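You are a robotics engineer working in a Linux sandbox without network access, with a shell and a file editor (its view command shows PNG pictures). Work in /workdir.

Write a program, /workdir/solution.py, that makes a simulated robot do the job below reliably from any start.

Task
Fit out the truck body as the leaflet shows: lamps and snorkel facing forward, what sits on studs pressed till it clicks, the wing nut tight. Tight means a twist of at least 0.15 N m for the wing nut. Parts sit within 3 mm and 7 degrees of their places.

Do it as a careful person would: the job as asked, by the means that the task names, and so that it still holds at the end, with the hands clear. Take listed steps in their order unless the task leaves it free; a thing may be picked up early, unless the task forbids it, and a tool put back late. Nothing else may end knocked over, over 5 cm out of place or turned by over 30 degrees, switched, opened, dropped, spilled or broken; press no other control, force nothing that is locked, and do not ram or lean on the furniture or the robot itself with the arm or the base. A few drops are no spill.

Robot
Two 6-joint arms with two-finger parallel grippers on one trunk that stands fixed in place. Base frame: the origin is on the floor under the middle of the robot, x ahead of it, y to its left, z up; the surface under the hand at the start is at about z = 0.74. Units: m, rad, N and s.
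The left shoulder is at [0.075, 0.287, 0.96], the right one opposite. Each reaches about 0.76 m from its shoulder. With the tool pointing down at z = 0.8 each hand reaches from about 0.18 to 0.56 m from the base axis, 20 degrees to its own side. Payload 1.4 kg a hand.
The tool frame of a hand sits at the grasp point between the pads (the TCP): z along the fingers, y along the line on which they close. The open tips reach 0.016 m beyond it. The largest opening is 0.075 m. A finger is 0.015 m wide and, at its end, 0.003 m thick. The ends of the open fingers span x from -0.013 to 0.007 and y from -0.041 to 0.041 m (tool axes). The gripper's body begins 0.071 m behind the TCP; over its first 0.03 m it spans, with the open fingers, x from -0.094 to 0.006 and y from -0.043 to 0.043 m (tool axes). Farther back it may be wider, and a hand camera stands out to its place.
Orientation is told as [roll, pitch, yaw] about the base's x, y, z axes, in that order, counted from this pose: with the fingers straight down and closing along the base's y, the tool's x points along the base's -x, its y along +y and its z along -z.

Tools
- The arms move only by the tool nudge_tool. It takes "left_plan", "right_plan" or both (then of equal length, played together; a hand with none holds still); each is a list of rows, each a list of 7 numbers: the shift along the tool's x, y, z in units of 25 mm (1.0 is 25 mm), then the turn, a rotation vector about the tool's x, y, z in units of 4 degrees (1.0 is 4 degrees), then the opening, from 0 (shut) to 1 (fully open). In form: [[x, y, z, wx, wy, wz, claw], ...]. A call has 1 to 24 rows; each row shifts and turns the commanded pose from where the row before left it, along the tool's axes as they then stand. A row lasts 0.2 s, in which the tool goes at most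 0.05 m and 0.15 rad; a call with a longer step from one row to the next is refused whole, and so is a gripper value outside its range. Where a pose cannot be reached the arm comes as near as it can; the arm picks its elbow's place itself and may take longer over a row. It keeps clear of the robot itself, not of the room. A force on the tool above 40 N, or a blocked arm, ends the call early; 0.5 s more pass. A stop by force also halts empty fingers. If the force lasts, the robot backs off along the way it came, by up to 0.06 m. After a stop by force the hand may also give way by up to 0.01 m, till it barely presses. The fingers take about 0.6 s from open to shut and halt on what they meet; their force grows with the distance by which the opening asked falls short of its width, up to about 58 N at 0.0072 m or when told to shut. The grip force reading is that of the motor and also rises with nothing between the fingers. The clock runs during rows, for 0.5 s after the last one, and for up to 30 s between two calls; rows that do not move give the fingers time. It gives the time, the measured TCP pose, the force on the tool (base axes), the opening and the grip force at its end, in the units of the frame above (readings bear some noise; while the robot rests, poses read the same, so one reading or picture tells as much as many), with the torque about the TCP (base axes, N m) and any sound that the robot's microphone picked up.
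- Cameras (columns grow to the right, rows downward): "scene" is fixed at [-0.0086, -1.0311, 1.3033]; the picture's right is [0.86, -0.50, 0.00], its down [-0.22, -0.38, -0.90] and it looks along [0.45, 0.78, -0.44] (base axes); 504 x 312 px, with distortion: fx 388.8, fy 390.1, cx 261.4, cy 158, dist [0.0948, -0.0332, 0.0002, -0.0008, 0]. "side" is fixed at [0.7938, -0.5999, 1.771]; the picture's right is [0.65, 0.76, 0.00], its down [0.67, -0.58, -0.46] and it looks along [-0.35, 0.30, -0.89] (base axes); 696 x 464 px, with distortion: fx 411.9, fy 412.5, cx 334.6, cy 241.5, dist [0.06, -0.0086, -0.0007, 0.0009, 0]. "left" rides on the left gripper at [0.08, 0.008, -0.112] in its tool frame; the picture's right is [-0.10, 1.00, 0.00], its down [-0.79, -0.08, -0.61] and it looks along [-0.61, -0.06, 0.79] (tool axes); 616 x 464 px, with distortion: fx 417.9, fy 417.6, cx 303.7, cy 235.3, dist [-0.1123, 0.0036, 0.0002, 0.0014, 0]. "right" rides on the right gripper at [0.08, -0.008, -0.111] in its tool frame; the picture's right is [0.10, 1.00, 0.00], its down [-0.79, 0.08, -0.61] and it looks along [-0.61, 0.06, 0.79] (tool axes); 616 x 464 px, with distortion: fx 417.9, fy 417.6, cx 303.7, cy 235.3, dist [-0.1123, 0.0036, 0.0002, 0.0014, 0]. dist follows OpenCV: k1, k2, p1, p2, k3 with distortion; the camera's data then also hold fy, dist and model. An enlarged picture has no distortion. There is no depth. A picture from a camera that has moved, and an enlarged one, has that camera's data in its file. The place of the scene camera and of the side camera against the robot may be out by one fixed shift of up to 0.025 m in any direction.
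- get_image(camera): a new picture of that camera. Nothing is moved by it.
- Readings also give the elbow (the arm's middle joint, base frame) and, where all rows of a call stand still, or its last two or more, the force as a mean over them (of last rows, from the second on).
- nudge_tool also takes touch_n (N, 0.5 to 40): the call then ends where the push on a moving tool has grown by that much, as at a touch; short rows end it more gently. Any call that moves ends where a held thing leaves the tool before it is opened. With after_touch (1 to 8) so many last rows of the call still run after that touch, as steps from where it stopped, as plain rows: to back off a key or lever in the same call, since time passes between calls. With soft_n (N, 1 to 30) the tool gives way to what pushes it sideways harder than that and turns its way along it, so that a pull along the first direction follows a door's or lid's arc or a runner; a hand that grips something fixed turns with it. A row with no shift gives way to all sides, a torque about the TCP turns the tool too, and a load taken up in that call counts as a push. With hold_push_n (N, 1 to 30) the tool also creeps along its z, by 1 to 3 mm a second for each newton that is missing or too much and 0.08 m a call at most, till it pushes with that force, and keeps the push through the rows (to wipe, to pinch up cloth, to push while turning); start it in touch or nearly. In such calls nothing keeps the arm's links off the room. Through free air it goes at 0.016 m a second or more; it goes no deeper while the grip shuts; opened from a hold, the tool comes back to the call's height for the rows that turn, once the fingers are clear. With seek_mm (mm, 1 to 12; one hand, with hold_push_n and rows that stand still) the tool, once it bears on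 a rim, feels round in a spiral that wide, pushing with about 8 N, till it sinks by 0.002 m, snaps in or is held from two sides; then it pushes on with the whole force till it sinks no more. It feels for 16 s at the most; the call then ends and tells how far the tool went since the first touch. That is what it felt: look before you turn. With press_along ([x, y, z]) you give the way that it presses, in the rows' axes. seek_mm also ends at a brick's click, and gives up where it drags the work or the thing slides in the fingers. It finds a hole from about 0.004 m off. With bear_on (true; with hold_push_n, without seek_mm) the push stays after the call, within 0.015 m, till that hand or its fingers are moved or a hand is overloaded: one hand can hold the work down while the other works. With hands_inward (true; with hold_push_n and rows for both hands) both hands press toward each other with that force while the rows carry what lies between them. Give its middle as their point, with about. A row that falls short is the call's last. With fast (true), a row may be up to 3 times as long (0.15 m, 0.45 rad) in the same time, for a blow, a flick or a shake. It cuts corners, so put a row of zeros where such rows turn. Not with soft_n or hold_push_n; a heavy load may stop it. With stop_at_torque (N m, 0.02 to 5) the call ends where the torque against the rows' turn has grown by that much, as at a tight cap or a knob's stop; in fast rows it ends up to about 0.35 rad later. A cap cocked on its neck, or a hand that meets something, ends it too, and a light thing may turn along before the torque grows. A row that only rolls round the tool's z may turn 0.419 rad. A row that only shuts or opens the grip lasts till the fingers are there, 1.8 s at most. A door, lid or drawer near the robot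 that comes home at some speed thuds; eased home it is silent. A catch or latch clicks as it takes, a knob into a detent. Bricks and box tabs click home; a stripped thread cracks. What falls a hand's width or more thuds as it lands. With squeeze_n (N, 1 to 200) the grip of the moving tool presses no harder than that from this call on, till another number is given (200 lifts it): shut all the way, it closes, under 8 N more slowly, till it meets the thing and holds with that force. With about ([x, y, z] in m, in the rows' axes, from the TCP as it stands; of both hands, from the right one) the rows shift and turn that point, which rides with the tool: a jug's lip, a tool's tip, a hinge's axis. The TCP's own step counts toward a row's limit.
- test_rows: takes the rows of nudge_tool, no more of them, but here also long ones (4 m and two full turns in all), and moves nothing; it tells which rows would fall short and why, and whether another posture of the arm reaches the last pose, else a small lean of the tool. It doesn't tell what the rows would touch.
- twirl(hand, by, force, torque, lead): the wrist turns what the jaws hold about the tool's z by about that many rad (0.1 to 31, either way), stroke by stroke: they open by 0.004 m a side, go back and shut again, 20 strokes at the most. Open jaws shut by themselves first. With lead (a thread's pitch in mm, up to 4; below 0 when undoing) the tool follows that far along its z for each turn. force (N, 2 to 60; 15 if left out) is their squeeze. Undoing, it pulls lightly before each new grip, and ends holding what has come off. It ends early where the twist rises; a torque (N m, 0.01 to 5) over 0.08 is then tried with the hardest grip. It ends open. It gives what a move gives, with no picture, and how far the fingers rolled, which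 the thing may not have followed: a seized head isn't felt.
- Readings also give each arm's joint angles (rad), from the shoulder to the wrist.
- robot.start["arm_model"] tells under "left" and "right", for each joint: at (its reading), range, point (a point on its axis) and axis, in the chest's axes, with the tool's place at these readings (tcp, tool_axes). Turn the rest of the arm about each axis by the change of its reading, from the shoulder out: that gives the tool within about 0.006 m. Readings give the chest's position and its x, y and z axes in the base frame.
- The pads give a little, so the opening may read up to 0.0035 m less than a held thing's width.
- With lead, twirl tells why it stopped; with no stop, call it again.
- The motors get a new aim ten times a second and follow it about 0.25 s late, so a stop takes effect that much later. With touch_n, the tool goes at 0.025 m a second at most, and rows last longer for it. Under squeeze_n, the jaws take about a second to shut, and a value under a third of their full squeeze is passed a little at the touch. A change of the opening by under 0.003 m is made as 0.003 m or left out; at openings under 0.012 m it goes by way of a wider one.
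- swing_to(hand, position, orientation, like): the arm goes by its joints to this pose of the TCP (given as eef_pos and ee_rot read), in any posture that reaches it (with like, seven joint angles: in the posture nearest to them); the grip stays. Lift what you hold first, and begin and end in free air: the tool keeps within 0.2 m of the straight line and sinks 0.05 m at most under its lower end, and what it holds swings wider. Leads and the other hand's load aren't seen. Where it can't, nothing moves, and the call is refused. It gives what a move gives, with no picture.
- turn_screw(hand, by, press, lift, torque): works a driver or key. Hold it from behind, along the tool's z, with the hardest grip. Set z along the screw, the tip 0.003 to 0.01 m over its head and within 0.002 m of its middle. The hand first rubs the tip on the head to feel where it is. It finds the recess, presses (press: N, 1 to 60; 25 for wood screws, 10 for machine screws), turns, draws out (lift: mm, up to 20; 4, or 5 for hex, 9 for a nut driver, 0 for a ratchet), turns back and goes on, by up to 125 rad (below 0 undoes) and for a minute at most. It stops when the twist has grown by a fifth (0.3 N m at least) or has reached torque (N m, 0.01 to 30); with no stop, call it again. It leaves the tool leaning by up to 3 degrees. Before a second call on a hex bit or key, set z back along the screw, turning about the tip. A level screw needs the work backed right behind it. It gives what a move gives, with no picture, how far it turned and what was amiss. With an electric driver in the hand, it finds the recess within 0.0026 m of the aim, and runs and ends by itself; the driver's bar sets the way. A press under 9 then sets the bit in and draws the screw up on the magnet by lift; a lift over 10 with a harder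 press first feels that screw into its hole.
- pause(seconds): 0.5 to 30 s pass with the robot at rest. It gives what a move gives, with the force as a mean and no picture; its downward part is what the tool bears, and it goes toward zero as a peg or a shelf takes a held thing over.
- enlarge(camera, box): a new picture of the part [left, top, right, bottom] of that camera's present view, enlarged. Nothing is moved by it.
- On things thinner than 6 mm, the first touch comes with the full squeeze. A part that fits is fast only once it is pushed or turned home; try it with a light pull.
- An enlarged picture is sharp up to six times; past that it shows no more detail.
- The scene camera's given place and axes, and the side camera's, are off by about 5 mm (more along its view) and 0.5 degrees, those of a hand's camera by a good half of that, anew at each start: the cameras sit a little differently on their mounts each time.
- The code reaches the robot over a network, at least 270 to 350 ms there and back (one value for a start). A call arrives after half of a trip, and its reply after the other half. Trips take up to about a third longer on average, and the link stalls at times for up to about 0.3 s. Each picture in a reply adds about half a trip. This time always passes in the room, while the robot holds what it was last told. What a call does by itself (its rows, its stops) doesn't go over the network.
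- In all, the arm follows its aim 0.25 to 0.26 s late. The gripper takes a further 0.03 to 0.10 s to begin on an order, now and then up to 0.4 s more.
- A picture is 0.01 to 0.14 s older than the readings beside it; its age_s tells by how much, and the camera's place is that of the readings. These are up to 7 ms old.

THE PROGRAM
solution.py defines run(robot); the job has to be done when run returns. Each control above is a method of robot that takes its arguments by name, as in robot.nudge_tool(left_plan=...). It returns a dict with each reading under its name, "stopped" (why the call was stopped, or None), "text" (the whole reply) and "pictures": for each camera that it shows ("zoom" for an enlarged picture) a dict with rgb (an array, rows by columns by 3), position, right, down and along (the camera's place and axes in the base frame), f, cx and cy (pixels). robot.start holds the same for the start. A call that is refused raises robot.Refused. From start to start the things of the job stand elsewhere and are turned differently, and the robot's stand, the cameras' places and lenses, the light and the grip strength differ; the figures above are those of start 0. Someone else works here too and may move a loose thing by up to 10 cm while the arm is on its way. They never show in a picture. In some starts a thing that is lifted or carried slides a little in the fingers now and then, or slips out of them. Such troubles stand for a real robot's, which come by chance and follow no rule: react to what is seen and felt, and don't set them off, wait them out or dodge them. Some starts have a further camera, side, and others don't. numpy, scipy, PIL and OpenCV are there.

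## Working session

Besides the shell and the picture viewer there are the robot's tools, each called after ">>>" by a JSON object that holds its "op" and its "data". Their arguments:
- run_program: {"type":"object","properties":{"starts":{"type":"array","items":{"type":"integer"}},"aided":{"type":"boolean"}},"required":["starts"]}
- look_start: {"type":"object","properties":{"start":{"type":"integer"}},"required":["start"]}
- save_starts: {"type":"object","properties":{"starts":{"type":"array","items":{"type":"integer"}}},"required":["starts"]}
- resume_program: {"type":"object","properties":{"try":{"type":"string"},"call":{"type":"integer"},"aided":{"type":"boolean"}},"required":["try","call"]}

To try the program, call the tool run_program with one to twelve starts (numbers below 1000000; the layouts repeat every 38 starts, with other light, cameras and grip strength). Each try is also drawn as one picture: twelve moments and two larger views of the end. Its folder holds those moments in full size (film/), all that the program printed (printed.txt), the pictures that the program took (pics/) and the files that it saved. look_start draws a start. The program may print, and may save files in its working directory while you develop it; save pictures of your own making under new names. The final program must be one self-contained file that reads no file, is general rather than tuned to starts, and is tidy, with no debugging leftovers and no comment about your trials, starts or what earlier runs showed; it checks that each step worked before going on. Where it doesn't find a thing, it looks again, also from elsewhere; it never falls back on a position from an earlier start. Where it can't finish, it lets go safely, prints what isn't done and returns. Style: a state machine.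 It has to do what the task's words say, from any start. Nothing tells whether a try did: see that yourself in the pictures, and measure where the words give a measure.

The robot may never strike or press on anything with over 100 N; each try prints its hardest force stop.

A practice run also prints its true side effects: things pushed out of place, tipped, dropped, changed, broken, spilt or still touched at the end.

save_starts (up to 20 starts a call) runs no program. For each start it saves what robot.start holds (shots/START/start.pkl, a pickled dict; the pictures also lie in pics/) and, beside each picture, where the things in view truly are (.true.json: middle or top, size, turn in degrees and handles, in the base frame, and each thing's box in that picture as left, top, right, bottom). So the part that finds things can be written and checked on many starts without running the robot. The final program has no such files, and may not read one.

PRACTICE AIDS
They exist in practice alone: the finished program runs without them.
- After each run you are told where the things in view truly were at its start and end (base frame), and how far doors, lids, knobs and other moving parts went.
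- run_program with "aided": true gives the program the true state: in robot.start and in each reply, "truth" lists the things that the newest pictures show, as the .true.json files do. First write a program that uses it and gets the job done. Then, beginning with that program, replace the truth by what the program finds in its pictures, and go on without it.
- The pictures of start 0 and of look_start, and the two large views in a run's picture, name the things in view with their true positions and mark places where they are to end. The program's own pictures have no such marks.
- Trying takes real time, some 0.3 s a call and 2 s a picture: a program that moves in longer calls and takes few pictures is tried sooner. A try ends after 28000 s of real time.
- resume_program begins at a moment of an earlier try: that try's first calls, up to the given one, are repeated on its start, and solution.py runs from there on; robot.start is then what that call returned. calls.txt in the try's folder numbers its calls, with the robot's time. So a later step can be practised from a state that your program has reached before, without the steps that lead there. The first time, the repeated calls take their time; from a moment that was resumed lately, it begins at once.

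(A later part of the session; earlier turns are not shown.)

```bash
cd /workdir; cat src/e_parts.py; sed -n 1,175p src/f_world.py
```

```text
# ---------------------------------------------------------------- the parts: how each can be held, and where it belongs

@dataclasses.dataclass(eq=False)
class Pinch:
    """Where the fingers can close on a thing (mm, in its own axes)."""
    point: tuple
    axis: np.ndarray
    width: float
    depths: tuple   # how far the fingertips may reach past the point
    cost: float = 0.0
    arc: float = 180  # by how many degrees the hand may be turned about the axis


@dataclasses.dataclass(eq=False)
class Grasp:
    pinch: Pinch
    tool: np.ndarray
    cost: float = 0.0
    rough: bool = False  # the pads do not lie flat on the thing, which may turn between them

    @property
    def width(self):
        return self.pinch.width * MM

    def sweep(self, wider, sway=0.025):
        """Balls for the space that the hand needs to get there, with its fingers so much wider than the thing and swaying about their tips."""
        balls = hand_balls(min(self.width + wider, OPEN))
        leading = (balls[:, 2] > 0.01) | (balls[:, 3] > 0.02)
        balls[:, 3] += sway * np.hypot(balls[:, 0], balls[:, 2] - 0.016)
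        return placed(self.tool, np.vstack([balls] + [balls[leading] - (0, 0, back, 0) for back in (0.006, 0.012, 0.02, 0.03, 0.04)]))


class Grasps(list):
    """Grasps with their poses, the spaces they need and their costs as arrays."""

    def __init__(self, grasps):
        super().__init__(grasps)
        self.tools, self.costs = np.array([grasp.tool for grasp in self]), np.array([grasp.cost for grasp in self])
        self.sweeps = np.array([grasp.sweep(6 * MM) for grasp in self], np.float32)


def spins(count):
    return poses(turns(2, np.arange(count) * 2 * np.pi / count), np.zeros(3))


UPRIGHT = np.eye(3)


@dataclasses.dataclass(eq=False)
class Kind:
    """What is known of a kind of thing beforehand. Lengths are in mm, in the thing's own axes."""
    pieces: object
    pinches: tuple = ()
    folds: int = 1            # it is the same again after this part of a turn about its z
    pegs: tuple = ((0, 0),)   # where studs, or the walls of a holder, first meet it
    entry: float = 6          # how high over its seat they do so
    crown: tuple = None       # where a fingertip can press it home, if it clicks
    push: float = 0           # and with how many newtons
    rests: tuple = (UPRIGHT,)  # how it usually lies on the table
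    wobble: float = 0.3       # and by how many degrees it may lean from that
    topples: float = 0        # from how many degrees about its y it falls back upright when let go
    rolls: tuple = ()         # how it lies once it has rolled, if it does not stay on its side
    ends: tuple = ()          # more points at which it can be got hold of

    def solid(self):
        return Solid(self.pieces())

    def feet(self, place):
        """Where its pegs are at a pose."""
        return carry(place, MM * np.array([(x, y, 0) for x, y in self.pegs]))

    def twins(self):
        return spins(self.folds)

    def lies(self):
        """Every way in which it can come to rest, also after a fall."""
        found, corners = [*self.rests, *self.rolls], self.solid.corners - self.solid.balls[:, :3].mean(0)
        ups = -ConvexHull(corners).equations[:, :3]
        tipped = turns(2, np.arange(8) * np.pi / 4) @ rot_x(10 * DEG) @ Z
        for up in ups[(ups @ corners.T).min(1).argsort()[::-1]]:
            lie = rot_of(unit(np.cross(up, Z) + 1e-9 * X) * np.arccos(np.clip(up[2], -1, 1)))
            steady = (tipped @ lie @ corners.T).min(1).max() < (corners @ up).min() + 0.1 * MM
            if steady and (self.twins[:, :3, :3] @ up @ np.array(found)[:, 2].T).max() < np.cos(25 * DEG):
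                found.append(lie)
        return found

    @property
    def leavings(self):
        """The ways in which it may be put down."""
        tilts = [rot_y(share * self.topples * DEG) for share in (-1, -0.5, 0.5, 1) if self.topples]
        return [rest for rest in self.rests if rest is UPRIGHT or not self.rolls] + tilts

    def grasps(self):
        """Every way to hold the thing that keeps the hand off the rest of it."""
        found = []
        for pinch in self.pinches:
            start = unit(np.cross(pinch.axis, X if abs(pinch.axis[0]) < 0.01 else Z if abs(pinch.axis[2]) < 0.01 else Y))
            for angle, side, depth in itertools.product(np.arange(-pinch.arc, pinch.arc, 7.5) * DEG, SIDES, pinch.depths):
                along, across = rot_of(pinch.axis * angle) @ start, side * pinch.axis
                tool = pose(np.c_[np.cross(across, along), across, along], MM * (pinch.point + along * (depth - 16)))
                found.append(Grasp(pinch, tool, pinch.cost + 1 - depth / max(pinch.depths)))
        return self.fitting(found)

    def fitting(self, grasps):
        free = clearance(np.array([grasp.sweep(5 * MM, 0) for grasp in grasps], np.float32), [(self.solid, np.eye(4))], -1) > 0.3 * MM
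        grasps = [grasp for grasp, good in zip(grasps, free) if good]
        faces = np.array([[grasp.tool @ shift(side * Y * (grasp.width / 2 + MM)) for side in SIDES] for grasp in grasps]).reshape(-1, 2, 4, 4)
        free = clearance(placed(faces, FINGER_FACE), [(self.solid, np.eye(4))], -1, MM).min(1) > 0.2 * MM
        return Grasps(grasp for grasp, good in zip(grasps, free) if good)

    def rough_grasps(self, place, feasible):
        """Ways to get hold of the thing at a pose from any side, among the tool poses that pass a test."""
        ways = np.radians(list(itertools.product(range(0, 360, 15), (0, 12, -12, 24, -24), range(-56, 57, 8))))
        rotations = place[:3, :3].T @ turns(2, ways[:, 0]) @ turns(0, ways[:, 1]) @ turns(1, ways[:, 2]) @ DOWN
        points = np.unique(np.vstack([carry(twin, [pinch.point for pinch in self.pinches] + list(self.ends)) for twin in self.twins]).round(), axis=0)
        tools = np.array([poses(rotations, MM * (point + rotations[..., 2] * (depth - 16))) for point in points for depth in (6, 2)]).reshape(-1, 4, 4)
        tools = tools[feasible(place @ tools)]
        across = np.arange(-34, 35)
        pad = MM * np.array([(x, y, z, 0) for y in across for x in (-5, 0, 5) for z in (6, 11, 15)])
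        depths = self.solid.distance(placed(tools, pad)[..., :3].reshape(-1, 3)).reshape(len(tools), len(across), 9)
        found = []
        for tool, free in zip(tools, depths.min(2) > 0):
            low, high = across[free & (across <= 0)].max(initial=-99), across[free & (across >= 0)].min(initial=99)
            if 4 < high - low < 64:
                point = carry(tool, MM * np.array([0, (low + high) / 2, 12]))
                pinch, slant = Pinch(point / MM, tool[:3, 1], high - low - 1, ()), abs(place[2, :3] @ tool[:3, 1])
                found.append(Grasp(pinch, tool @ shift(MM * Y * (low + high) / 2), 2 * slant + norm(point - self.solid.middle) / 0.05, True))
        return self.fitting(found) if found else []

    def pokes(self):
        """Ways to set the shut fingertips on its crown."""
        shut = Pinch(self.crown, Y, -6, ())
        leans = [rot_z(way) @ rot_y(tilt) @ rot_z(-way) for tilt in np.arange(0, 41, 10) * DEG for way in np.arange(8 if tilt else 1) * np.pi / 4]
        tools = (poses(np.array(leans), MM * np.array(self.crown))[:, None] @ spins(8) @ pose(DOWN, (0, 0, 0.016))).reshape(-1, 4, 4)
        return Grasps(Grasp(shut, shift(Z * ((self.crown[2] + 1.5) * MM - placed(tool, FINGER_BALLS)[:, 2].min())) @ tool) for tool in tools)


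def can_kind(paint):
    pinches = Pinch((0, 0, 31), Y, 33.5, (8, 5)), Pinch((0, 0, 33), X, 15.4, (8, 5)), Pinch((0, 0, 20), Y, 33.5, (5, 2), 0.7)
    return Kind(lambda: can(paint), pinches, 2, ((0, 17), (0, -17)), 14)


def round_pinches(point, axis, about, angles, width, depths, cost=0.0):
    """Pinches on something round, whose axes are turned about it by some degrees."""
    return [Pinch(point, rot_of(about * angle * DEG) @ axis, width, depths, cost + abs(angle) / 60) for angle in angles]


ROLL = 18 * DEG  # by which the nut rolls till a wing touches the table
KINDS = {
    'leaflet': Kind(leaflet), 'stand': Kind(stand), 'berth': Kind(lambda: [(slab(486, 194, 0, 150), 'tan', 'none')]),
    'truck': Kind(truck, [Pinch((x, side * 92.4, 80), Y, 5, (13, 10, 7), (-x - 100) / 50) for x in (-105, -125) for side in SIDES] +
                  [Pinch((-228.9, y, 80), X, 5, (13, 10), 4) for y in (-60, 0, 60)]),
    'pallet': Kind(pallet, [Pinch((side * 16, 0, 9), X, 7, (3.5, 2)) for side in SIDES], 2),
    'rack': Kind(rack, [pinch for x in (-25, 0, 22) for side in SIDES for pinch in
                        round_pinches((x, side * 76.8, 29.3), Y, X, (0, 25, -25, 45, -45), 5.6, (12, 7), abs(x) / 40)],
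                 pegs=((31.6, 48), (31.6, -48), (-52.7, 58), (-52.7, -58)), crown=(-10, 0, 11.3), push=24),
    'lamp': Kind(lamp, round_pinches((2.5, 0, 18.6), Y, X, (0, 15, -15, 30, -30), 20, (7, 5, 3)) +
                 [Pinch((0, 0, 18.6), X, 14, (7, 4), 0.2), Pinch((2, 0, 14.3), Z, 28.6, (6, 3), 1)],
                 crown=(3, 0, 28.6), push=17, rests=(rot_y(-90 * DEG), UPRIGHT)),
    'board': Kind(board, [Pinch((0, 0, 5), Y, 28, (4, 3))], 2, ((29, 0), (-29, 0)), crown=(0, 0, 7.6), push=24, ends=((25, 0, 5),)),
    'case': Kind(case, [Pinch((0, 0, 21), Y, 36, (10, 6)), Pinch((0, 0, 21), X, 57, (10, 6))], 2, ((16, 0), (-16, 0)), crown=(0, 0, 28), push=24),
    'snorkel': Kind(snorkel, [Pinch((0, 0, z), rot_z(a * DEG) @ X, 11.4, (7, 4, 2), cost) for z, cost in ((22, 0), (42, 0.2)) for a in (0, 45, 90, 135)] +
                    [Pinch((0, 0, 63), Y, 10.4, (10, 6), 0.2)], crown=(2, 0, 70.2), push=24, rests=(rot_x(93 * DEG), rot_x(-93 * DEG), UPRIGHT), wobble=1, ends=((0, 0, 6),)),
    'winch': Kind(winch, [Pinch((0, 0, 18), Y, 46, (9, 5, 3)), Pinch((0, 0, 17), X, 19.7, (7, 5), 0.3), Pinch((0, 0, 13), Z, 26, (7, 4), 0.7)],
                  2, ((0, 14), (0, -14)), crown=(0, 0, 26), push=24, rests=(rot_y(93 * DEG), UPRIGHT), wobble=1, topples=18),
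    'bull bar': Kind(bull_bar, round_pinches((0, 0, 72.1), X, Y, (0, 20, -20), 8, (10, 6)) + [Pinch((0, 0, 40.5), Z, 5, (5, 3), 0.5)] +
                     [Pinch((0, side * 62, z), Y, 8, (6, 4, 2), 1) for side in SIDES for z in (19, 27, 48)],
                     2, ((0, 62), (0, -62)), crown=(0, 0, 76.1), push=24, rests=(rot_y(96 * DEG), UPRIGHT)),
    'water can': can_kind('blue'), 'fuel can': can_kind('red'),
    'cooler': Kind(cooler, [Pinch((0, 0, 28), Y, 50.5, (10, 6)), Pinch((0, 0, 28), X, 35, (10, 6))], 2, ((0, 14), (0, -14)), crown=(0, 0, 36.3), push=24),
    'extinguisher': Kind(extinguisher, [Pinch((0, 0, 28), Y, 13.6, (8, 5, 2))], 12, entry=14),
    'tyre': Kind(tyre, [Pinch((0, 0, 28), Y, 16, (6, 4))], 12, entry=42),
    'nut': Kind(wing_nut, [Pinch((0, 0, 13), Y, 31.6, (6, 4, 3), 0.3), Pinch((0, 0, 6), X, 13.6, (3.5, 2))] +
                [Pinch(rot_z(side * ROLL) @ (5, 0, 13), rot_z(side * ROLL) @ Y, 31, (1, 0, -1), 1, 45) for side in SIDES],
                2, entry=9, rests=(rot_y(90 * DEG), UPRIGHT), wobble=5, topples=26, rolls=[rot_y(90 * DEG) @ rot_z(side * ROLL) for side in SIDES], ends=((0, 0, 6),)),
}

STAND = (KINDS['stand'].solid, np.eye(4))
Step = collections.namedtuple('Step', 'name base at')  # a kind, what it goes on, and where (mm)

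JOB = [Step('rack', 'truck', (-7.9, 0, 148.1)),
       *[Step('lamp', 'rack', (59.4, y, 11.3)) for y in (57, 19, -19, -57)],
       *[Step('board', 'rack', (-10.5, y, 11.3)) for y in (47, -47)],
       Step('case', 'rack', (-10.4, 0, 11.3)), Step('snorkel', 'truck', (96.4, -79.9, 85.8)),
       Step('winch', 'truck', (226.9, 0, 34.5)), Step('bull bar', 'truck', (226.9, 0, 34.5)),
       Step('water can', 'truck', (-186.3, -52, 62.3)), Step('fuel can', 'truck', (-208.3, -52, 62.3)),
       Step('cooler', 'truck', (-112.7, -50, 62.3)), Step('extinguisher', 'truck', (-157.4, -51.9, 62.3)),
       Step('tyre', 'truck', (-156.6, 38.1, 62.3)), Step('nut', 'truck', (-156.6, 38.1, 95.3))]


def seats_of(step):
    """The poses on its base at which a step's part is in its place."""
    return shift(np.multiply(step.at, MM)) @ (spins(12) if step.name == 'nut' else KINDS[step.name].twins)


def seats_on_truck(step):
    return (seats_of(JOB[0]) if step.base == 'rack' else np.eye(4)) @ seats_of(step)


def built(place, steps):
    """The solids and poses of a truck at a pose that has the parts of some steps on it."""
    return [(KINDS['truck'].solid, place)] + [(KINDS[step.name].solid, place @ seats_on_truck(step)[0]) for step in steps]


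# ---------------------------------------------------------------- what is where: one Kalman filter over arms, cameras and things

PALM = Shape(palm())
FINGERS = [Shape([(corners * (1, side, 1), paint, edges) for corners, paint, edges in finger()]) for side in SIDES]


def spread_of(position, angle):
    """A covariance from standard deviations in mm and degrees."""
    return np.diag(np.r_[np.broadcast_to(position, 3) * MM, np.broadcast_to(angle, 3) * DEG] ** 2)


def spread_about(place, point, position, angle):
    """The same for turns about a point and along the world's axes, told in the axes of a pose."""
    change = adjoint(inv(place) @ shift(point))
    return change @ spread_of(position, angle) @ change.T


def resting(solid, rotation, spot, height=TABLE_Z):
    """The pose in which a solid lies on a level top with its middle over a spot."""
    bottom = (rotation[..., 2, :] @ solid.corners.T).min(-1, keepdims=True)
    return poses(rotation, np.concatenate([spot[..., :2] - (rotation @ solid.middle)[..., :2], height - bottom], -1))


def settled(kind, place, height=TABLE_Z):
    """The nearest pose in which a thing can lie."""
    options = [(rest, place @ twin) for rest in kind.lies for twin in kind.twins]
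    rest, turned = max(options, key=lambda option: option[0][2] @ option[1][2, :3])
    turn = turned[:3, :3] @ rest.T
    rotation = rot_z(np.arctan2(turn[1, 0] - turn[0, 1], turn[0, 0] + turn[1, 1])) @ rest @ turned[:3, :3].T @ place[:3, :3]
    return resting(kind.solid, rotation, carry(place, kind.solid.middle), height)


def lying_spread(solid, place, position, yaw, tilt=0.3):
    return spread_about(place, carry(place, solid.middle), (position, position, 0.2), (tilt, tilt, yaw))


class Frame:
    """An uncertain pose that rides on a parent: an arm, another frame, or the world (None)."""

    def __init__(self, world, parent, local, spread):
        self.parent, self.local, self.slots = parent, local, world.claim(self, spread)

    def correct(self, step):
        self.local = self.local @ pose_of(step)

    @property
    def pose(self):
        return self.local if self.parent is None else self.parent.pose @ self.local

    def slopes(self, size):
        slopes = np.zeros((6, size)) if self.parent is None else adjoint(inv(self.local)) @ self.parent.slopes(size)
        slopes[:, self.slots] += np.eye(6)
        return slopes


class Thing(Frame):
    def __init__(self, world, name, local, spread):
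        super().__init__(world, None, local, spread)
        self.name, self.kind, self.solid = name, KINDS[name], KINDS[name].solid
        self.home = local
        world.things.append(self)

    @property
    def middle(self):
        return carry(self.pose, self.solid.middle)

    @property
    def foot(self):
        return self.kind.feet(self.pose).mean(0)

    def misfit(self, seat):
        """How far the worst of its pegs is beside and above its place at a pose, and by what angle it leans."""
        misses = self.kind.feet(self.pose) - self.kind.feet(seat)
        return norm(misses[:, :2], axis=1).max(), misses[:, 2].max(), np.arccos(np.clip(self.pose[2, 2], -1, 1))

    def rides_on(self, frame):
        return self is frame or self.parent is frame or (isinstance(self.parent, Thing) and self.parent.rides_on(frame))


class Camera(Frame):
    def __init__(self, world, name, picture, arm):
        self.name, self.gain, self.lens = name, None, {key: picture[key] for key in ('f', 'cx', 'cy')}
        self.size = np.array(np.shape(picture['rgb'])[1::-1])
        self.given = camera_pose(picture) if arm is None else inv(arm.read) @ camera_pose(picture)
        super().__init__(world, arm, self.given, spread_of(16, 0.6) if arm is None else spread_of(2.5, 0.3))

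    def view(self, picture):
        view = View(picture, self.gain)
        view.camera, self.gain = self, view.gain
        view.offset = inv(self.given if self.parent is None else self.parent.read @ self.given) @ camera_pose(picture)
        return view

    def pixels(self, points):
        return points[..., :2] / np.maximum(points[..., 2:], 1e-3) * self.lens['f'] + (self.lens['cx'], self.lens['cy'])


class Arm:
    """An arm's readings, and how its tool truly lies off them: by joint offsets, play, a tilt, a shift and a wandering rest."""
    DOUBTS = np.r_[0.012, 0.012, 0.02, 0.03, 0.03, 0.03, [0.0015] * 6, [0.004] * 3, [0.018] * 3, [0.0013] * 3, [0.004] * 3]

    def __init__(self, world, hand, reply):
        self.hand, self.errors, self.slots = hand, np.zeros(len(self.DOUBTS)), world.claim(self, np.diag(self.DOUBTS ** 2))
        self.q, self.play = read_posture(reply, hand), np.zeros(6)
        self.aim, self.learnt, self.opening, self.adrift = self.q, np.zeros((2, 6)), OPEN, True
        self.held, self.hold = None, 0.0
        self.note(reply)

    def note(self, reply):
        """Takes in the readings and tells how far the joints went."""
        self.read, self.width = read_pose(reply, self.hand), reply[self.hand + '_width']
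        self.force = np.array(reply.get(self.hand + '_mean force', reply[self.hand + '_ft_force']))
        self.moment = np.array(reply[self.hand + '_moment'])
        before, self.q = self.q, read_posture(reply, self.hand)
        self.play = (self.play + (self.q - before) / 0.002).clip(-1, 1)
        return norm(self.q - before)

    @property
    def emptied(self):
        return self.width < 0.3 * self.hold

    def leads(self, q, ways):
        """How far each joint's aim must lead to move it one way (1, -1) against its friction, or to leave it at ease (0)."""
        reach = UPPER_ARM * np.sin(q[1]) + FOREARM * np.sin(q[1] + q[2] - BEND)
        friction = np.array([0.006, max(0.074 * reach - 0.006, 0.006), 0.013, 0.017, 0.017, 0.012])
        return ways * friction + ((1 + ways) * self.learnt[0] + (1 - ways) * self.learnt[1]) / 2

    def aims(self, postures):
        """Aims that lead the joints through closely spaced postures, and the ways in which they last move."""
        at, ways, aims = self.q, np.zeros(6), []
        for q in postures:
            at, ways = q, np.where(np.abs(q - at) > 1e-5, np.sign(q - at), ways)
            aims.append(q + self.leads(q, ways))
        return aims, ways

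    def learn(self, wanted, ways):
        self.learnt += 0.35 * np.array([ways > 0, ways < 0]) * (wanted - self.q).clip(-0.015, 0.015)
        self.learnt = 0.97 * self.learnt.clip(-0.04, 0.04)

    def correct(self, step):
        self.errors = self.errors + step

    def effects(self, q):
        """The tool's pose as read, and the shift and turn (world axes) that each error gives it."""
        points, axes, tool = chain(self.hand, q)
        joints = np.concatenate([np.cross(axes, tool[..., None, :3, 3] - points), axes], -1)
        plain = np.broadcast_to(np.eye(6), joints.shape)
        return tool, np.concatenate([joints, joints * self.play[:, None], plain, plain], -2)

    def tool(self, q):
        tool, effects = self.effects(q)
        return displaced(tool, self.errors @ effects)

    def posture(self, tool):
        """The readings at which the tool truly has this pose, and their distance from the joints' limits."""
        q, margin = backward(self.hand, tool)
        for _ in range(3):
            q, margin = backward(self.hand, displaced(tool, -self.errors @ self.effects(q)[1]))
        return q, margin

    @property
    def pose(self):
        return self.tool(self.q)

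    def slopes(self, size):
        slopes = np.zeros((6, size))
        slopes[:, self.slots] = adjoint(pose(self.pose[:3, :3].T)) @ self.effects(self.q)[1].T
        return slopes

    def balls(self):
        return np.vstack([placed(self.pose, hand_balls(self.width)), link_balls(self.hand, self.q)])


def displaced(tools, steps):
```

```bash
cd /workdir; cat dev/g.sh; cat build.py; ls dev; ls runs/050_start0 | head -30; grep -n "stroke\|nut \|settled\|trim\|TROUBLE\|adrift" runs/050_start0/log.txt | tail -50 | cut -c1-220
```

```text
#!/bin/bash
# g.sh run [pattern]: the main events of a run
grep -nE "${2:-TROUBLE|PLAN|TAKE|FIT|ENTERED|LEFT|POKE|PUT|!!|keep|press|Error}" /workdir/runs/$1*/log.txt | sed 's/^.*log.txt://; s/; the commanded.*//' | cut -c1-${3:-175}
"""python build.py [harness.py] [checkpoint.z]: dev build;  python build.py final : stripped build"""
import sys,glob,base64
text=''.join(open(f).read() for f in sorted(glob.glob('/workdir/src/*.py')))
if sys.argv[1:]==['final']: text=''.join(l for l in text.splitlines(True) if not l.rstrip().endswith('# dev'))
else:
    text+=open('/workdir/dev/devlog.py').read()+''.join('\n\n'+open('/workdir/dev/'+f).read() for f in sys.argv[1:] if f.endswith('.py'))
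    text+=''.join('\nRESUME = %r\n'%base64.b64encode(open(f,'rb').read()) for f in sys.argv[1:] if f.endswith('.z'))
    text+=''.join('\n'+f+'\n' for f in sys.argv[1:] if '=' in f)
compile(text,'solution.py','exec');open('/workdir/solution.py','w').write(text);print(len(text.splitlines()),'lines')
ba.py
chk.py
data.py
devlog.py
dry.py
e10.py
e11.py
e12.py
e13.py
e14.py
e20.py
e21.py
e5.py
e6.py
e7.py
e8.py
e9.py
ed.py
errfit.py
exp1.py
exp2.py
exp3.py
exp4.py
fixedcal.py
g.sh
h_close.py
h_drag.py
h_group.py
h_nut.py
h_self.py
h_self2.py
init0.py
k0.py
lay.py
lib.py
mk_fingers.py
mk_layouts.py
near.py
reach.py
run_ba.py
sh.py
show.py
survey.py
survey2.py
survey3.py
survey4.py
t1.py
t10.py
t11.py
t12.py
t13.py
t14.py
t15.py
t16.py
t17.py
t18.py
t19.py
t2.py
t20.py
t21.py
t22.py
t23.py
t3.py
t4.py
t5.py
t6.py
t7.py
t8.py
t9.py
top.py
tri.py
util.py
calls.txt
film
film.png
j0825_8.z
j0866_8nut.z
j0959_8.z
j0959_8nut.z
j1191_8.z
j1218_8.z
j1218_8nut.z
j1466_8.z
log.txt
pics
printed.txt
solution.py
trace.pkl
v001_1747_left.jpg
v001_1747_left.pk
v002_1747_left.jpg
v002_1747_left.pk
v003_1751_left.jpg
v003_1751_left.pk
v004_1756_left.jpg
v004_1756_left.pk
v005_1765_left.jpg
v005_1765_left.pk
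v006_1778_left.jpg
v006_1778_left.pk
v007_1778_left.jpg
v007_1778_left.pk
658:3116.7     nut [0.03 -1.53 0.53] 23.96
659:3126.0    see left nut wide 0.81 111.92 2.10 [1.51 -1.57 2.13 -0.29 -1.17 0.30]
661:3128.4     trim 2.99 [0 -5 0 0 -13 -11] [0 -6 2 -3 -14 -14]
662:3128.4   settled 1 0.34
664:3139.6   stroke 14 False M [-0.11 -0.07 0.14] F [-0.50 0.40 0.40] w 31.10 13.30 turned 105.20
666:3142.4    see left nut wide 0.84 104.32 4.46 [0.47 -1.31 2.66 -0.32 -0.10 22.71]
668:3142.4     nut [0.02 -1.67 0.43] 22.48
670:3151.5    see left nut wide 0.81 112.34 2.21 [1.24 -1.59 2.53 -0.08 -1.04 0.20]
672:3154.0     trim 3.66 [0 -8 0 0 -16 -2] [1 -10 2 -3 -15 -5]
673:3154.0   settled 1 0.66
675:3163.6   stroke 15 False M [-0.19 -0.09 0.20] F [-0.40 0.70 0] w 31.10 12.60 turned 104.20
677:3166.5    see left nut wide 0.84 104.08 4.46 [0.95 -1.20 2.92 -0.23 -0.12 21.65]
679:3166.5     nut [0.03 -1.70 0.45] 21.44
681:3175.7    see left nut wide 0.82 112.14 1.99 [1.48 -1.49 2.50 -0.23 -0.95 0.51]
683:3178.2     trim 3.22 [0 -5 0 0 -10 -34] [1 0 1 -1 -10 -33]
684:3178.2   settled 1 2.12
686:3189.0   stroke 16 False M [-0.14 -0.06 0.18] F [0.40 -0.70 0] w 31.10 13.30 turned 105.69
688:3191.9    see left nut wide 0.84 104.56 4.82 [0.20 -1.53 2.87 -0.29 -0.10 23.24]
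690:3191.9     nut [0.04 -1.78 0.42] 23.00
692:3201.1    see left nut wide 0.82 112.21 1.72 [1.00 -1.38 1.93 -0.36 -1.01 0.53]
694:3203.8     trim 4.32 [0 -4 0 0 -11 -69] [0 -5 1 -1 -10 -64]
695:3203.8   settled 1 0.65
697:3215.2   stroke 17 False M [-0.15 -0.09 0.12] F [0.20 1.70 -0.10] w 31.10 12.90 turned 104.91
699:3218.1    see left nut wide 0.84 104.02 4.59 [0.82 -1.68 2.95 -0.25 -0.10 22.52]
701:3218.1     nut [0.00 -1.92 0.46] 22.30
703:3227.5    see left nut wide 0.81 113.44 2.57 [0.97 -1.70 2.58 -0.29 -1.07 0.24]
705:3229.9     trim 4.27 [0 -8 0 0 -18 -15] [0 -11 -0 -3 -16 -15]
706:3229.9   settled 1 1.42
708:3241.9   stroke 18 False M [-0.13 -0.02 0.15] F [-0.40 1.40 -0.40] w 31.10 12.90 turned 107.30
710:3244.8    see left nut wide 0.83 102.84 5.36 [0.27 -1.57 2.89 -0.31 -0.06 24.97]
712:3244.8     nut [0.04 -1.95 0.44] 24.71
714:3254.1    see left nut wide 0.82 115.29 2.35 [0.95 -1.59 2.54 -0.53 -0.89 0.56]
716:3256.6     trim 3.70 [0 -6 0 0 -16 -22] [-0 -4 1 -1 -16 -24]
717:3256.6   settled 1 0.79
719:3267.3   stroke 19 False M [-0.12 -0.08 0.18] F [-0.60 0.20 0.50] w 31.10 12.90 turned 105.22
721:3270.2    see left nut wide 0.83 103.59 4.78 [0.92 -1.57 2.96 -0.30 -0.06 22.96]
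723:3270.2     nut [0.01 -2.00 0.49] 22.72
725:3279.4    see left nut wide 0.81 111.14 2.32 [1.03 -1.79 2.37 -0.29 -0.88 0.30]
727:3282.1     trim 2.88 [0 -5 0 0 -11 -20] [2 -3 0 -3 -9 -16]
728:3282.1   settled 1 0.97
730:3293.6   stroke 20 False M [-0.15 -0.06 0.12] F [1 1.20 -0.50] w 31.10 13.30 turned 106.37
732:3296.5    see left nut wide 0.84 102.77 4.99 [0.50 -1.47 2.76 -0.27 -0.10 24.19]
734:3296.5     nut [0.02 -2.08 0.46] 23.94
736:3305.4    see left nut wide 0.81 115.25 2.13 [0.75 -1.42 2.44 -0.23 -0.94 0.46]
738:3307.9     trim 3.39 [0 -4 0 0 -16 -20] [0 -5 1 -0 -15 -23]
739:3307.9   settled 1 0.33
741:3319.1   stroke 21 False M [-0.12 -0.06 0.17] F [-0.40 1.50 1] w 31.10 12.90 turned 106.01
743:3322.0    see left nut wide 0.83 101.40 4.86 [0.10 -1.61 2.61 -0.21 -0.17 23.89]
745:3322.0     nut [0.05 -2.14 0.41] 23.64
746:3331.3 TROUBLE screw the nut did not get tight
```

```bash
cd /workdir; cat dev/devlog.py; grep -n "stroke\|nut \[\|settled\|trim\|TROUBLE\|adrift\|SCREW\|!!" runs/050_start0/log.txt | head -120 | cut -c1-170
```

```text
# ---- development aids
import pickle, time
UNITS = np.r_[[1e3] * 3, [1 / DEG] * 3]
_LOG = {'file': None, 'trace': [], 't': 0.0, 'calls': 0}


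def log(*items):
    def fmt(v):
        if isinstance(v, (float, np.floating)): return f'{v:.2f}'
        if isinstance(v, np.ndarray): return '[' + ' '.join(f'{x:.2f}' if abs(x) < 100 and x != round(x) else f'{x:.0f}' for x in v.ravel()) + ']'
        return str(v)
    if _LOG['file'] is None: _LOG['file'] = open('log.txt', 'w', buffering=1)
    print(f"{_LOG['t']:6.1f}", *map(fmt, items), file=_LOG['file'])


def trace(driver, control, arguments):
    r = driver.reply; _LOG['t'] = r['time_s']
    _LOG['trace'].append({'control': control, 't': r['time_s'], 'hand': arguments.get('hand') or ('left' if 'left_plan' in arguments else 'right'),
                          **{h: (a.q.copy(), a.aim.copy(), a.learnt.copy(), a.force.copy(), a.width) for h, a in driver.world.arms.items()}})
    known = ('time_s', 'left', 'right', 'chest', 'stops so far', 'head pan')
    extra = [l for l in r['text'].split('\n') if not l.startswith(known)]
    if extra or r['stopped']: log('  !!', control, r['stopped'], extra)


def snap(world, view, things=None, name=None):
    if not _LOG.get('snap', True): return
    scene = world.scene(view.camera.pose @ view.offset)
    im = (255 * (view.rgb.clip(0, 255) / 255) ** .7).astype(np.uint8)
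    for k, t in enumerate(world.things):
        if things is None or t in things:
            for u in Outline(view, scene, k, 300).pixels: im[int(round(u[1])), int(round(u[0]))] = (255, 0, 255) if t.parent in world.arms.values() else (0, 255, 0)
    if name is None:
        _LOG['calls'] += 1; name = f"v{_LOG['calls']:03d}_{int(_LOG['t'])}_{view.camera.name}.jpg"; log('   ->', name)
    if name: cv2.imwrite(name, im[..., ::-1], [1, 85])
    if name and globals().get('DUMP', True):
        arm = view.camera.parent
        pickle.dump(dict(pic={**view.picture, 'rgb': cv2.imencode('.jpg', np.ascontiguousarray(view.picture['rgb']), [1, 97])[1]}, C=view.camera.pose, rel=view.offset, gain=view.gain,
                         mount=view.camera.local, hand=arm and arm.hand, w=arm and arm.width, grid=world.grid and world.grid.pose, truth=_LOG.get('truth'), t=_LOG['t'], q=arm and arm.q,
                         arms={h: (a.pose, a.width) for h, a in world.arms.items()},
                         things=[(t.slots.start, t.name, t.pose, 'held' if isinstance(t.parent, Arm) else t.parent and t.parent.slots.start) for t in world.things]), open(name[:-3] + 'pk', 'wb'))
    return im


import io, zlib, base64, os


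class _P(pickle.Pickler):
    def persistent_id(self, o):
        if isinstance(o, type) and globals().get(o.__name__) is o: return ('class', o.__name__)
        if isinstance(o, Kind): return ('kind', next(n for n, k in KINDS.items() if k is o))
        if isinstance(o, Counted): return ('robot', 0)
        if isinstance(o, Pinch):
            for n, k in KINDS.items():
                for i, pinch in enumerate(k.pinches):
                    if pinch is o: return ('pinch', n, i)
        if isinstance(o, Solid): return ('solid', next(n for n, k in KINDS.items() if k.__dict__.get('solid') is o))


class _U(pickle.Unpickler):
    def persistent_load(self, p):
        if p[0] == 'robot': return _LOG.get('robot')
        if p[0] == 'pinch': return KINDS[p[1]].pinches[p[2]]
        return globals()[p[1]] if p[0] == 'class' else KINDS[p[1]] if p[0] == 'kind' else KINDS[p[1]].solid


def _rebuild(cls):


def freeze(o):
    f = io.BytesIO(); _P(f, 4).dump(o); return zlib.compress(f.getvalue(), 1)


def thaw(b):
    return _U(io.BytesIO(zlib.decompress(b))).load()


def keep_case(tag, world, view=None, **info):
    if not _LOG.get('cases', True): return
    _LOG['case'] = _LOG.get('case', 0) + 1
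    v = view and (view.camera.name, {**view.picture, 'rgb': cv2.imencode('.jpg', np.ascontiguousarray(view.picture['rgb']), [1, 97])[1]})
    open(f"c{_LOG['case']:03d}_{tag}.z", 'wb').write(freeze((world, v, info)))
    log('   case', _LOG['case'])


def load_case(path):
    world, v, info = thaw(open(path, 'rb').read())
    view = v and world.cameras[v[0]].view({**v[1], 'rgb': cv2.imdecode(v[1]['rgb'], 1)})
    return world, view, info


class Counted:
    """The robot, with its calls counted."""
    def __init__(self, robot): self.robot, self.start, self.Refused, self.count = robot, robot.start, robot.Refused, 0
    def __getattr__(self, name):
        def call(**arguments):
            self.count += 1; r = getattr(self.robot, name)(**arguments); _LOG['t'] = r.get('time_s', _LOG['t']); _LOG['truth'] = r.get('truth', _LOG.get('truth')); return r
        return call


TRUE = {'truck': 'truck body', 'rack': 'roof rack', 'lamp': 'spot lamp', 'board': 'recovery board', 'case': 'cargo case', 'cooler': 'cool box',
        'extinguisher': 'model extinguisher', 'tyre': 'spare tyre', 'nut': 'wing nut'}


def truly(thing):
    """The true middle less the believed one (mm), and what else the truth tells."""
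    t = _LOG.get('truth') or []
    t = [e for e in (t['things'] if isinstance(t, dict) else t) if e['name'] == TRUE.get(thing.name, thing.name) and 'centre' in e]
    if not t: return 'TRUE -'
    e = min(t, key=lambda e: norm(thing.middle - e['centre']))
    return f"TRUE {((e['centre'] - thing.middle) / MM).round(1).tolist()} c {e['centre']} yaw {e['yaw']} tilt {e['tilt']} z {e['foot_top_z']}"


def checkpoint(driver, tag, extra=None):
    n = getattr(driver.robot, 'count', 0)
    open(f'k{n:04d}_{tag.replace(" ", "")}.z', 'wb').write(freeze((driver.world, n, extra))); log('== checkpoint', n, tag)


def begin(robot):
    robot = Counted(robot); extra = None
    if 'RESUME' in globals():
        world, robot.count, extra = thaw(base64.b64decode(RESUME))
    else: world = World(robot.start)
    for a in world.arms.values(): a.__dict__.setdefault('learnt', np.zeros((2, 6)))
    driver = Driver(robot, world); surveyor = Surveyor(driver)
    return world, driver, surveyor, extra


def guarded(function, world):
    import traceback
    t0 = time.process_time()
    try: function()
    except Exception: print(traceback.format_exc()[-700:]); log(traceback.format_exc())
    print('t', _LOG['t'], 'cpu', round(time.process_time() - t0), 'pics', _LOG['calls'])
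    pickle.dump([(t.name, t.pose) for t in world.things], open('world.pkl', 'wb')); pickle.dump(_LOG['trace'], open('trace.pkl', 'wb'))


def keep(job, tag=''):
    n = getattr(job.driver.robot, 'count', 0)
    job.driver.reply = {k: v for k, v in job.driver.reply.items() if k not in ('pictures', 'truth')}
    open(f'j{n:04d}_{len(job.fitted)}{tag}.z', 'wb').write(freeze((job, n))); log('== keep', n, len(job.fitted), tag)
    if len(job.fitted) >= globals().get('UNTIL', 99) or sum(job.failures.values()) >= globals().get('FAILS', 99): raise SystemExit


def run(robot):
    import traceback
    robot = _LOG['robot'] = Counted(robot); t0 = time.process_time()
    if 'RESUME' in globals():
        got = thaw(base64.b64decode(RESUME))
        if len(got) == 3: job, robot.count = Job(robot, got[0]), got[1]
        else: job, robot.count = got
        fresh = Job(robot, job.world)
        for a, b in ((job, fresh), (job.driver, fresh.driver), (job.planner, fresh.planner), (job.surveyor, fresh.surveyor), (job.hands, fresh.hands), (job.world, World(robot.start))):
            for k, v in b.__dict__.items(): a.__dict__.setdefault(k, v)
        for a in job.world.arms.values(): a.__dict__.setdefault('learnt', np.zeros((2, 6))); a.__dict__.setdefault('hold', 0)
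        job.hands.surveyor, job.hands.driver, job.surveyor.driver = job.surveyor, job.driver, job.driver
        if not isinstance(job.planner.shunned, list): job.planner.shunned = []
        job.failures.clear()
        state = getattr(job, globals().get('STATE', 'choose'))
    else: job = Job(robot, World(robot.start)); state = job.survey
    _LOG['job'] = job
    try:
        if 'hook' in globals(): state = hook(job) or state
        job.run(state)
    except SystemExit: pass
    except Exception: print(traceback.format_exc()[-600:]); log(traceback.format_exc())
    print('t', _LOG['t'], 'cpu', round(time.process_time() - t0), 'pics', _LOG['calls'], 'fitted', len(job.fitted), 'failures', sum(job.failures.values()))
    pickle.dump([(t.name, t.pose) for t in job.world.things], open('world.pkl', 'wb')); pickle.dump(_LOG['trace'], open('trace.pkl', 'wb'))
11:1754.1     trim 2.03 [0 0 0 8 -1 -2] [-2 0 -0 14 0 -1]
12:1754.1   settled 1 1.58
15:1759.2     trim 1.19 [0 0 0 0 -6 10] [-5 -1 1 1 -4 6]
16:1760.9     trim 1.05 [0 0 0 0 -5 -7] [2 0 -0 -1 -4 -4]
17:1760.9   settled 2 0.40
37:1785.9     trim 2.17 [0 -5 4 4 -4 4] [-1 -0 0 4 -1 2]
38:1787.6     trim 1.32 [0 -4 2 2 -4 2] [-1 -0 -1 1 -6 -0]
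39:1789.2     trim 0.89 [0 -3 2 1 3 2] [0 -1 9 0 2 2]
40:1790.9     trim 1.58 [0 -4 -4 -2 0 -1] [0 -0 -0 -10 -1 -2]
41:1792.6     trim 1.43 [0 -6 1 4 0 -3] [1 -5 10 -3 1 -7]
42:1792.6   settled 5 0.74
62:1814.3 SCREW 1.73 left lean 6.35 stroke 180.00
79:1832.5   settled 0 0.82
80:1848.5   stroke 0 True M [0.06 -0.09 0.08] F [7.10 -1.30 1.30] w 12.60 12.60 turned 179.65
84:1851.3     nut [0.07 6.93 0.28] -17.91
88:1865.8     trim 1.77 [-9 0 0 0 -29 -24] [-8 1 -0 -1 -25 -22]
89:1865.8   settled 1 0.72
90:1882.9   stroke 1 True M [0.08 -0.01 0.11] F [10.30 -1 1.70] w 12.60 12.60 turned 180.09
94:1885.8     nut [0.06 6.24 0.30] -19.11
98:1900.0     trim 1.69 [-4 0 0 0 -18 -6] [-3 1 -0 -2 -17 -10]
99:1900.0   settled 1 0.87
100:1917.6   stroke 2 True M [0.04 -0.17 0.09] F [7.60 -0.30 -0.50] w 12.60 12.60 turned 179.71
104:1920.6     nut [0.08 5.61 0.23] -19.21
108:1934.9     trim 1.59 [-4 0 0 0 -17 -16] [-4 1 -8 3 -16 -10]
109:1934.9   settled 1 1.72
110:1952.6   stroke 3 True M [0.14 0.11 0.07] F [11 -1.10 2] w 12.60 12.60 turned 180.30
114:1955.9     nut [0.05 5.02 0.45] -18.98
118:1967.6   settled 0 1.46
119:1983.8   stroke 4 True M [0.06 -0.17 0.08] F [8.70 -1.20 0.10] w 12.60 12.60 turned 179.89
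123:1987.0     nut [0.06 4.43 0.26] -18.80
127:2001.3     trim 1.68 [0 0 0 0 -9 -2] [2 1 -19 8 -8 2]
128:2003.0     trim 4.29 [0 10 0 0 1 39] [-0 26 -25 9 5 40]
129:2003.0   settled 2 3.00
130:2017.5   stroke 5 True M [0.06 -0.07 0.07] F [7.90 -0.70 0.30] w 12.60 12.60 turned 179.98
134:2021.0     nut [0.06 3.96 0.78] -15.28
138:2035.4     trim 1.77 [0 0 0 0 -10 11] [1 2 -19 7 -11 10]
139:2037.0     trim 4.14 [0 9 0 0 0 43] [1 29 -33 14 1 42]
140:2037.0   settled 2 3.45
141:2051.4   stroke 6 True M [0.12 -0.03 0.08] F [11.40 -1.50 1.50] w 12.60 12.60 turned 179.99
145:2054.8     nut [0.05 3.47 0.29] -18.20
149:2069.0     trim 2.81 [0 0 0 0 -16 25] [-0 2 -36 12 -12 25]
150:2070.7     trim 8.34 [0 10 12 10 -3 -17] [1 28 -32 40 -3 -15]
151:2070.7   settled 2 2.90
152:2085.2   stroke 7 True M [0.05 0.01 0.08] F [10.80 -1.20 2.30] w 12.60 12.60 turned 179.98
156:2088.5     nut [0.02 2.91 0.35] -19.27
160:2102.9     trim 3.22 [15 0 0 0 22 19] [12 2 -21 5 23 15]
161:2104.5     trim 5.26 [0 3 7 8 -11 -2] [-2 8 -35 29 -9 -0]
162:2104.5   settled 2 7.89
163:2104.5 TROUBLE screw the left arm does not get where it should
166:2108.2 SCREW 1.59 left lean 6.32 stroke 180.00
183:2125.3   settled 0 0.69
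184:2142.5   stroke 0 True M [-0.04 0.05 0.09] F [7.40 -1.80 3] w 12.90 12.60 turned 179.64
188:2145.3     nut [0.09 2.34 0.31] 18.58
192:2159.8     trim 3.50 [0 -9 0 0 9 35] [-0 -3 2 -0 6 39]
193:2161.5     trim 2.54 [0 -7 0 0 2 -10] [0 -5 1 -2 3 -10]
194:2161.5   settled 2 0.77
195:2176.2   stroke 1 True M [-0.10 -0.03 0.07] F [8.30 -2.80 0.40] w 12.60 12.60 turned 179.88
199:2179.1     nut [0.12 1.91 0.23] 18.19
203:2193.5     trim 4.37 [0 -9 0 0 18 24] [-0 -10 1 -4 16 30]
204:2193.5   settled 1 0.54
205:2208.3   stroke 2 True M [-0.06 0.16 0.08] F [9.70 -3.10 2] w 12.60 12.60 turned 180.02
209:2211.2     nut [0.11 1.48 0.28] 18.32
213:2225.5     trim 5.72 [0 -10 0 0 23 -4] [1 -1 1 0 24 -1]
214:2227.2     trim 3.00 [0 -8 0 0 0 -7] [0 0 -11 -1 -1 -0]
215:2227.2   settled 2 1.95
216:2241.8   stroke 3 True M [-0.08 0.03 0.14] F [5.80 -2.20 -2.10] w 12.60 12.60 turned 179.47
220:2244.8     nut [0.13 0.99 0.29] 17.95
224:2259.5     trim 5.47 [0 -4 0 0 28 72] [0 0 -0 -2 28 74]
225:2259.5   settled 1 1.44
226:2272.8   !! nudge_tool stopped in row 12 (left hand): the held thing left the tool; the commanded pose is now the measured one ['stopped in row 12 (left hand): the he
227:2272.8   stroke 4 False M [-0.04 0.02 0.02] F [-0.70 0.20 0.90] w 12.60 0.00 turned 151.09
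234:2275.7     nut [0.15 0.77 1.25] -6.15
241:2291.7     trim 3.74 [-8 0 0 0 -5 55] [-7 0 1 -1 -6 50]
242:2291.7   settled 1 1.80
243:2305.3   !! nudge_tool stopped in row 12 (left hand): the held thing left the tool; the commanded pose is now the measured one ['stopped in row 12 (left hand): the he
244:2305.3   stroke 5 False M [-0.03 -0.02 -0.02] F [0.10 0.30 -0.90] w 19.20 0.00 turned 151.40
251:2308.4     nut [0.30 1.24 1.37] -0.97
258:2324.3     trim 2.70 [0 0 0 0 13 40] [-0 0 -0 -0 13 38]
259:2324.3   settled 1 0.51
260:2338.3   !! nudge_tool stopped in row 13 (left hand): the held thing left the tool; the commanded pose is now the measured one ['stopped in row 13 (left hand): the he
261:2338.3   stroke 6 False M [0.02 0.02 -0.02] F [-0.70 -0.20 -0.80] w 20.40 0.00 turned 155.67
268:2341.3     nut [0.33 0.74 1.30] -15.46
275:2357.8     trim 3.11 [-5 0 0 0 3 -8] [-4 -0 -0 0 2 -12]
276:2357.8   settled 1 1.45
277:2368.3   !! nudge_tool stopped in row 24 (left hand): the torque grew by the amount asked; the commanded pose is now the measured one ['stopped in row 24 (left hand):
278:2368.3   stroke 7 False M [-0.13 0.11 0.17] F [-1.10 -0.40 0.70] w 20.40 15.90 turned 87.11
282:2371.2     nut [0.06 1.72 0.37] 31.86
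286:2381.4     trim 2.30 [0 0 0 0 5 51] [-1 0 1 -1 7 52]
287:2381.4   settled 1 1.00
288:2394.4   !! nudge_tool stopped in row 13 (left hand): the held thing left the tool; the commanded pose is now the measured one ['stopped in row 13 (left hand): the he
289:2394.4   stroke 8 False M [-0.05 -0.03 -0.02] F [-0.50 0.60 0.20] w 26.30 0.00 turned 155.33
296:2397.9     nut [0.45 0.90 1.10] -3.68
303:2414.1     trim 2.57 [0 0 0 0 14 14] [-1 -0 2 -2 12 13]
304:2414.1   settled 1 0.34
305:2427.1   !! nudge_tool stopped in row 14 (left hand): the held thing left the tool; the commanded pose is now the measured one ['stopped in row 14 (left hand): the he
306:2427.1   stroke 9 False M [0.03 0 -0.01] F [-2.60 0.10 -0.70] w 27.00 0.70 turned 156.78
313:2430.4     nut [0.45 0.95 1.77] -20.88
320:2446.8     trim 3.15 [0 0 0 0 16 -10] [-1 0 1 -1 17 -11]
321:2446.8   settled 1 0.56
322:2455.2   !! nudge_tool stopped in row 22 (left hand): the torque grew by the amount asked; the commanded pose is now the measured one ['stopped in row 22 (left hand):
323:2455.2   stroke 10 False M [-0.22 -0.07 0.15] F [0.10 0.50 -0.10] w 27.40 12.90 turned 77.36
327:2458.5     nut [0.08 1.88 0.25] 22.04
331:2465.4   settled 0 1.12
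332:2474.7   !! nudge_tool stopped in row 22 (left hand): the torque grew by the amount asked; the commanded pose is now the measured one ['stopped in row 22 (left hand):
333:2474.7   stroke 11 False M [-0.16 -0.05 0.16] F [1 0.50 0.40] w 27.40 13.70 turned 79.18
337:2477.6     nut [0.06 1.53 0.24] 24.18
341:2484.8   settled 0 0.89
342:2495.4   !! nudge_tool stopped in row 23 (left hand): the torque grew by the amount asked; the commanded pose is now the measured one ['stopped in row 23 (left hand):
343:2495.4   stroke 12 False M [-0.09 0.02 0.22] F [0.70 -0.20 -0.30] w 27.40 15.90 turned 87.03
347:2498.7     nut [0.10 1.15 0.32] 31.80
351:2508.8     trim 1.72 [0 0 0 0 9 23] [-1 1 1 -1 7 21]
352:2508.8   settled 1 0.63
353:2519.8   !! nudge_tool stopped in row 4 (left hand): the torque grew by the amount asked; the commanded pose is now the measured one ['stopped in row 4 (left hand): t
354:2519.8   stroke 13 False M [-0.09 0.12 0.03] F [-0.90 0.80 -0.20] w 22.60 19.60 turned 103.99
358:2522.5     nut [0.08 0.91 0.27] 47.91
362:2531.5   settled 0 0.99
363:2543.2   !! nudge_tool stopped in row 24 (left hand): the torque grew by the amount asked; the commanded pose is now the measured one ['stopped in row 24 (left hand):
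364:2543.2   stroke 14 False M [-0.07 0.08 0.15] F [1.60 0.70 1.10] w 27.40 17.80 turned 95.60
368:2546.5     nut [0.10 0.66 0.37] 39.73
372:2557.9     trim 1.72 [5 0 0 0 23 13] [6 0 1 -1 22 15]
```

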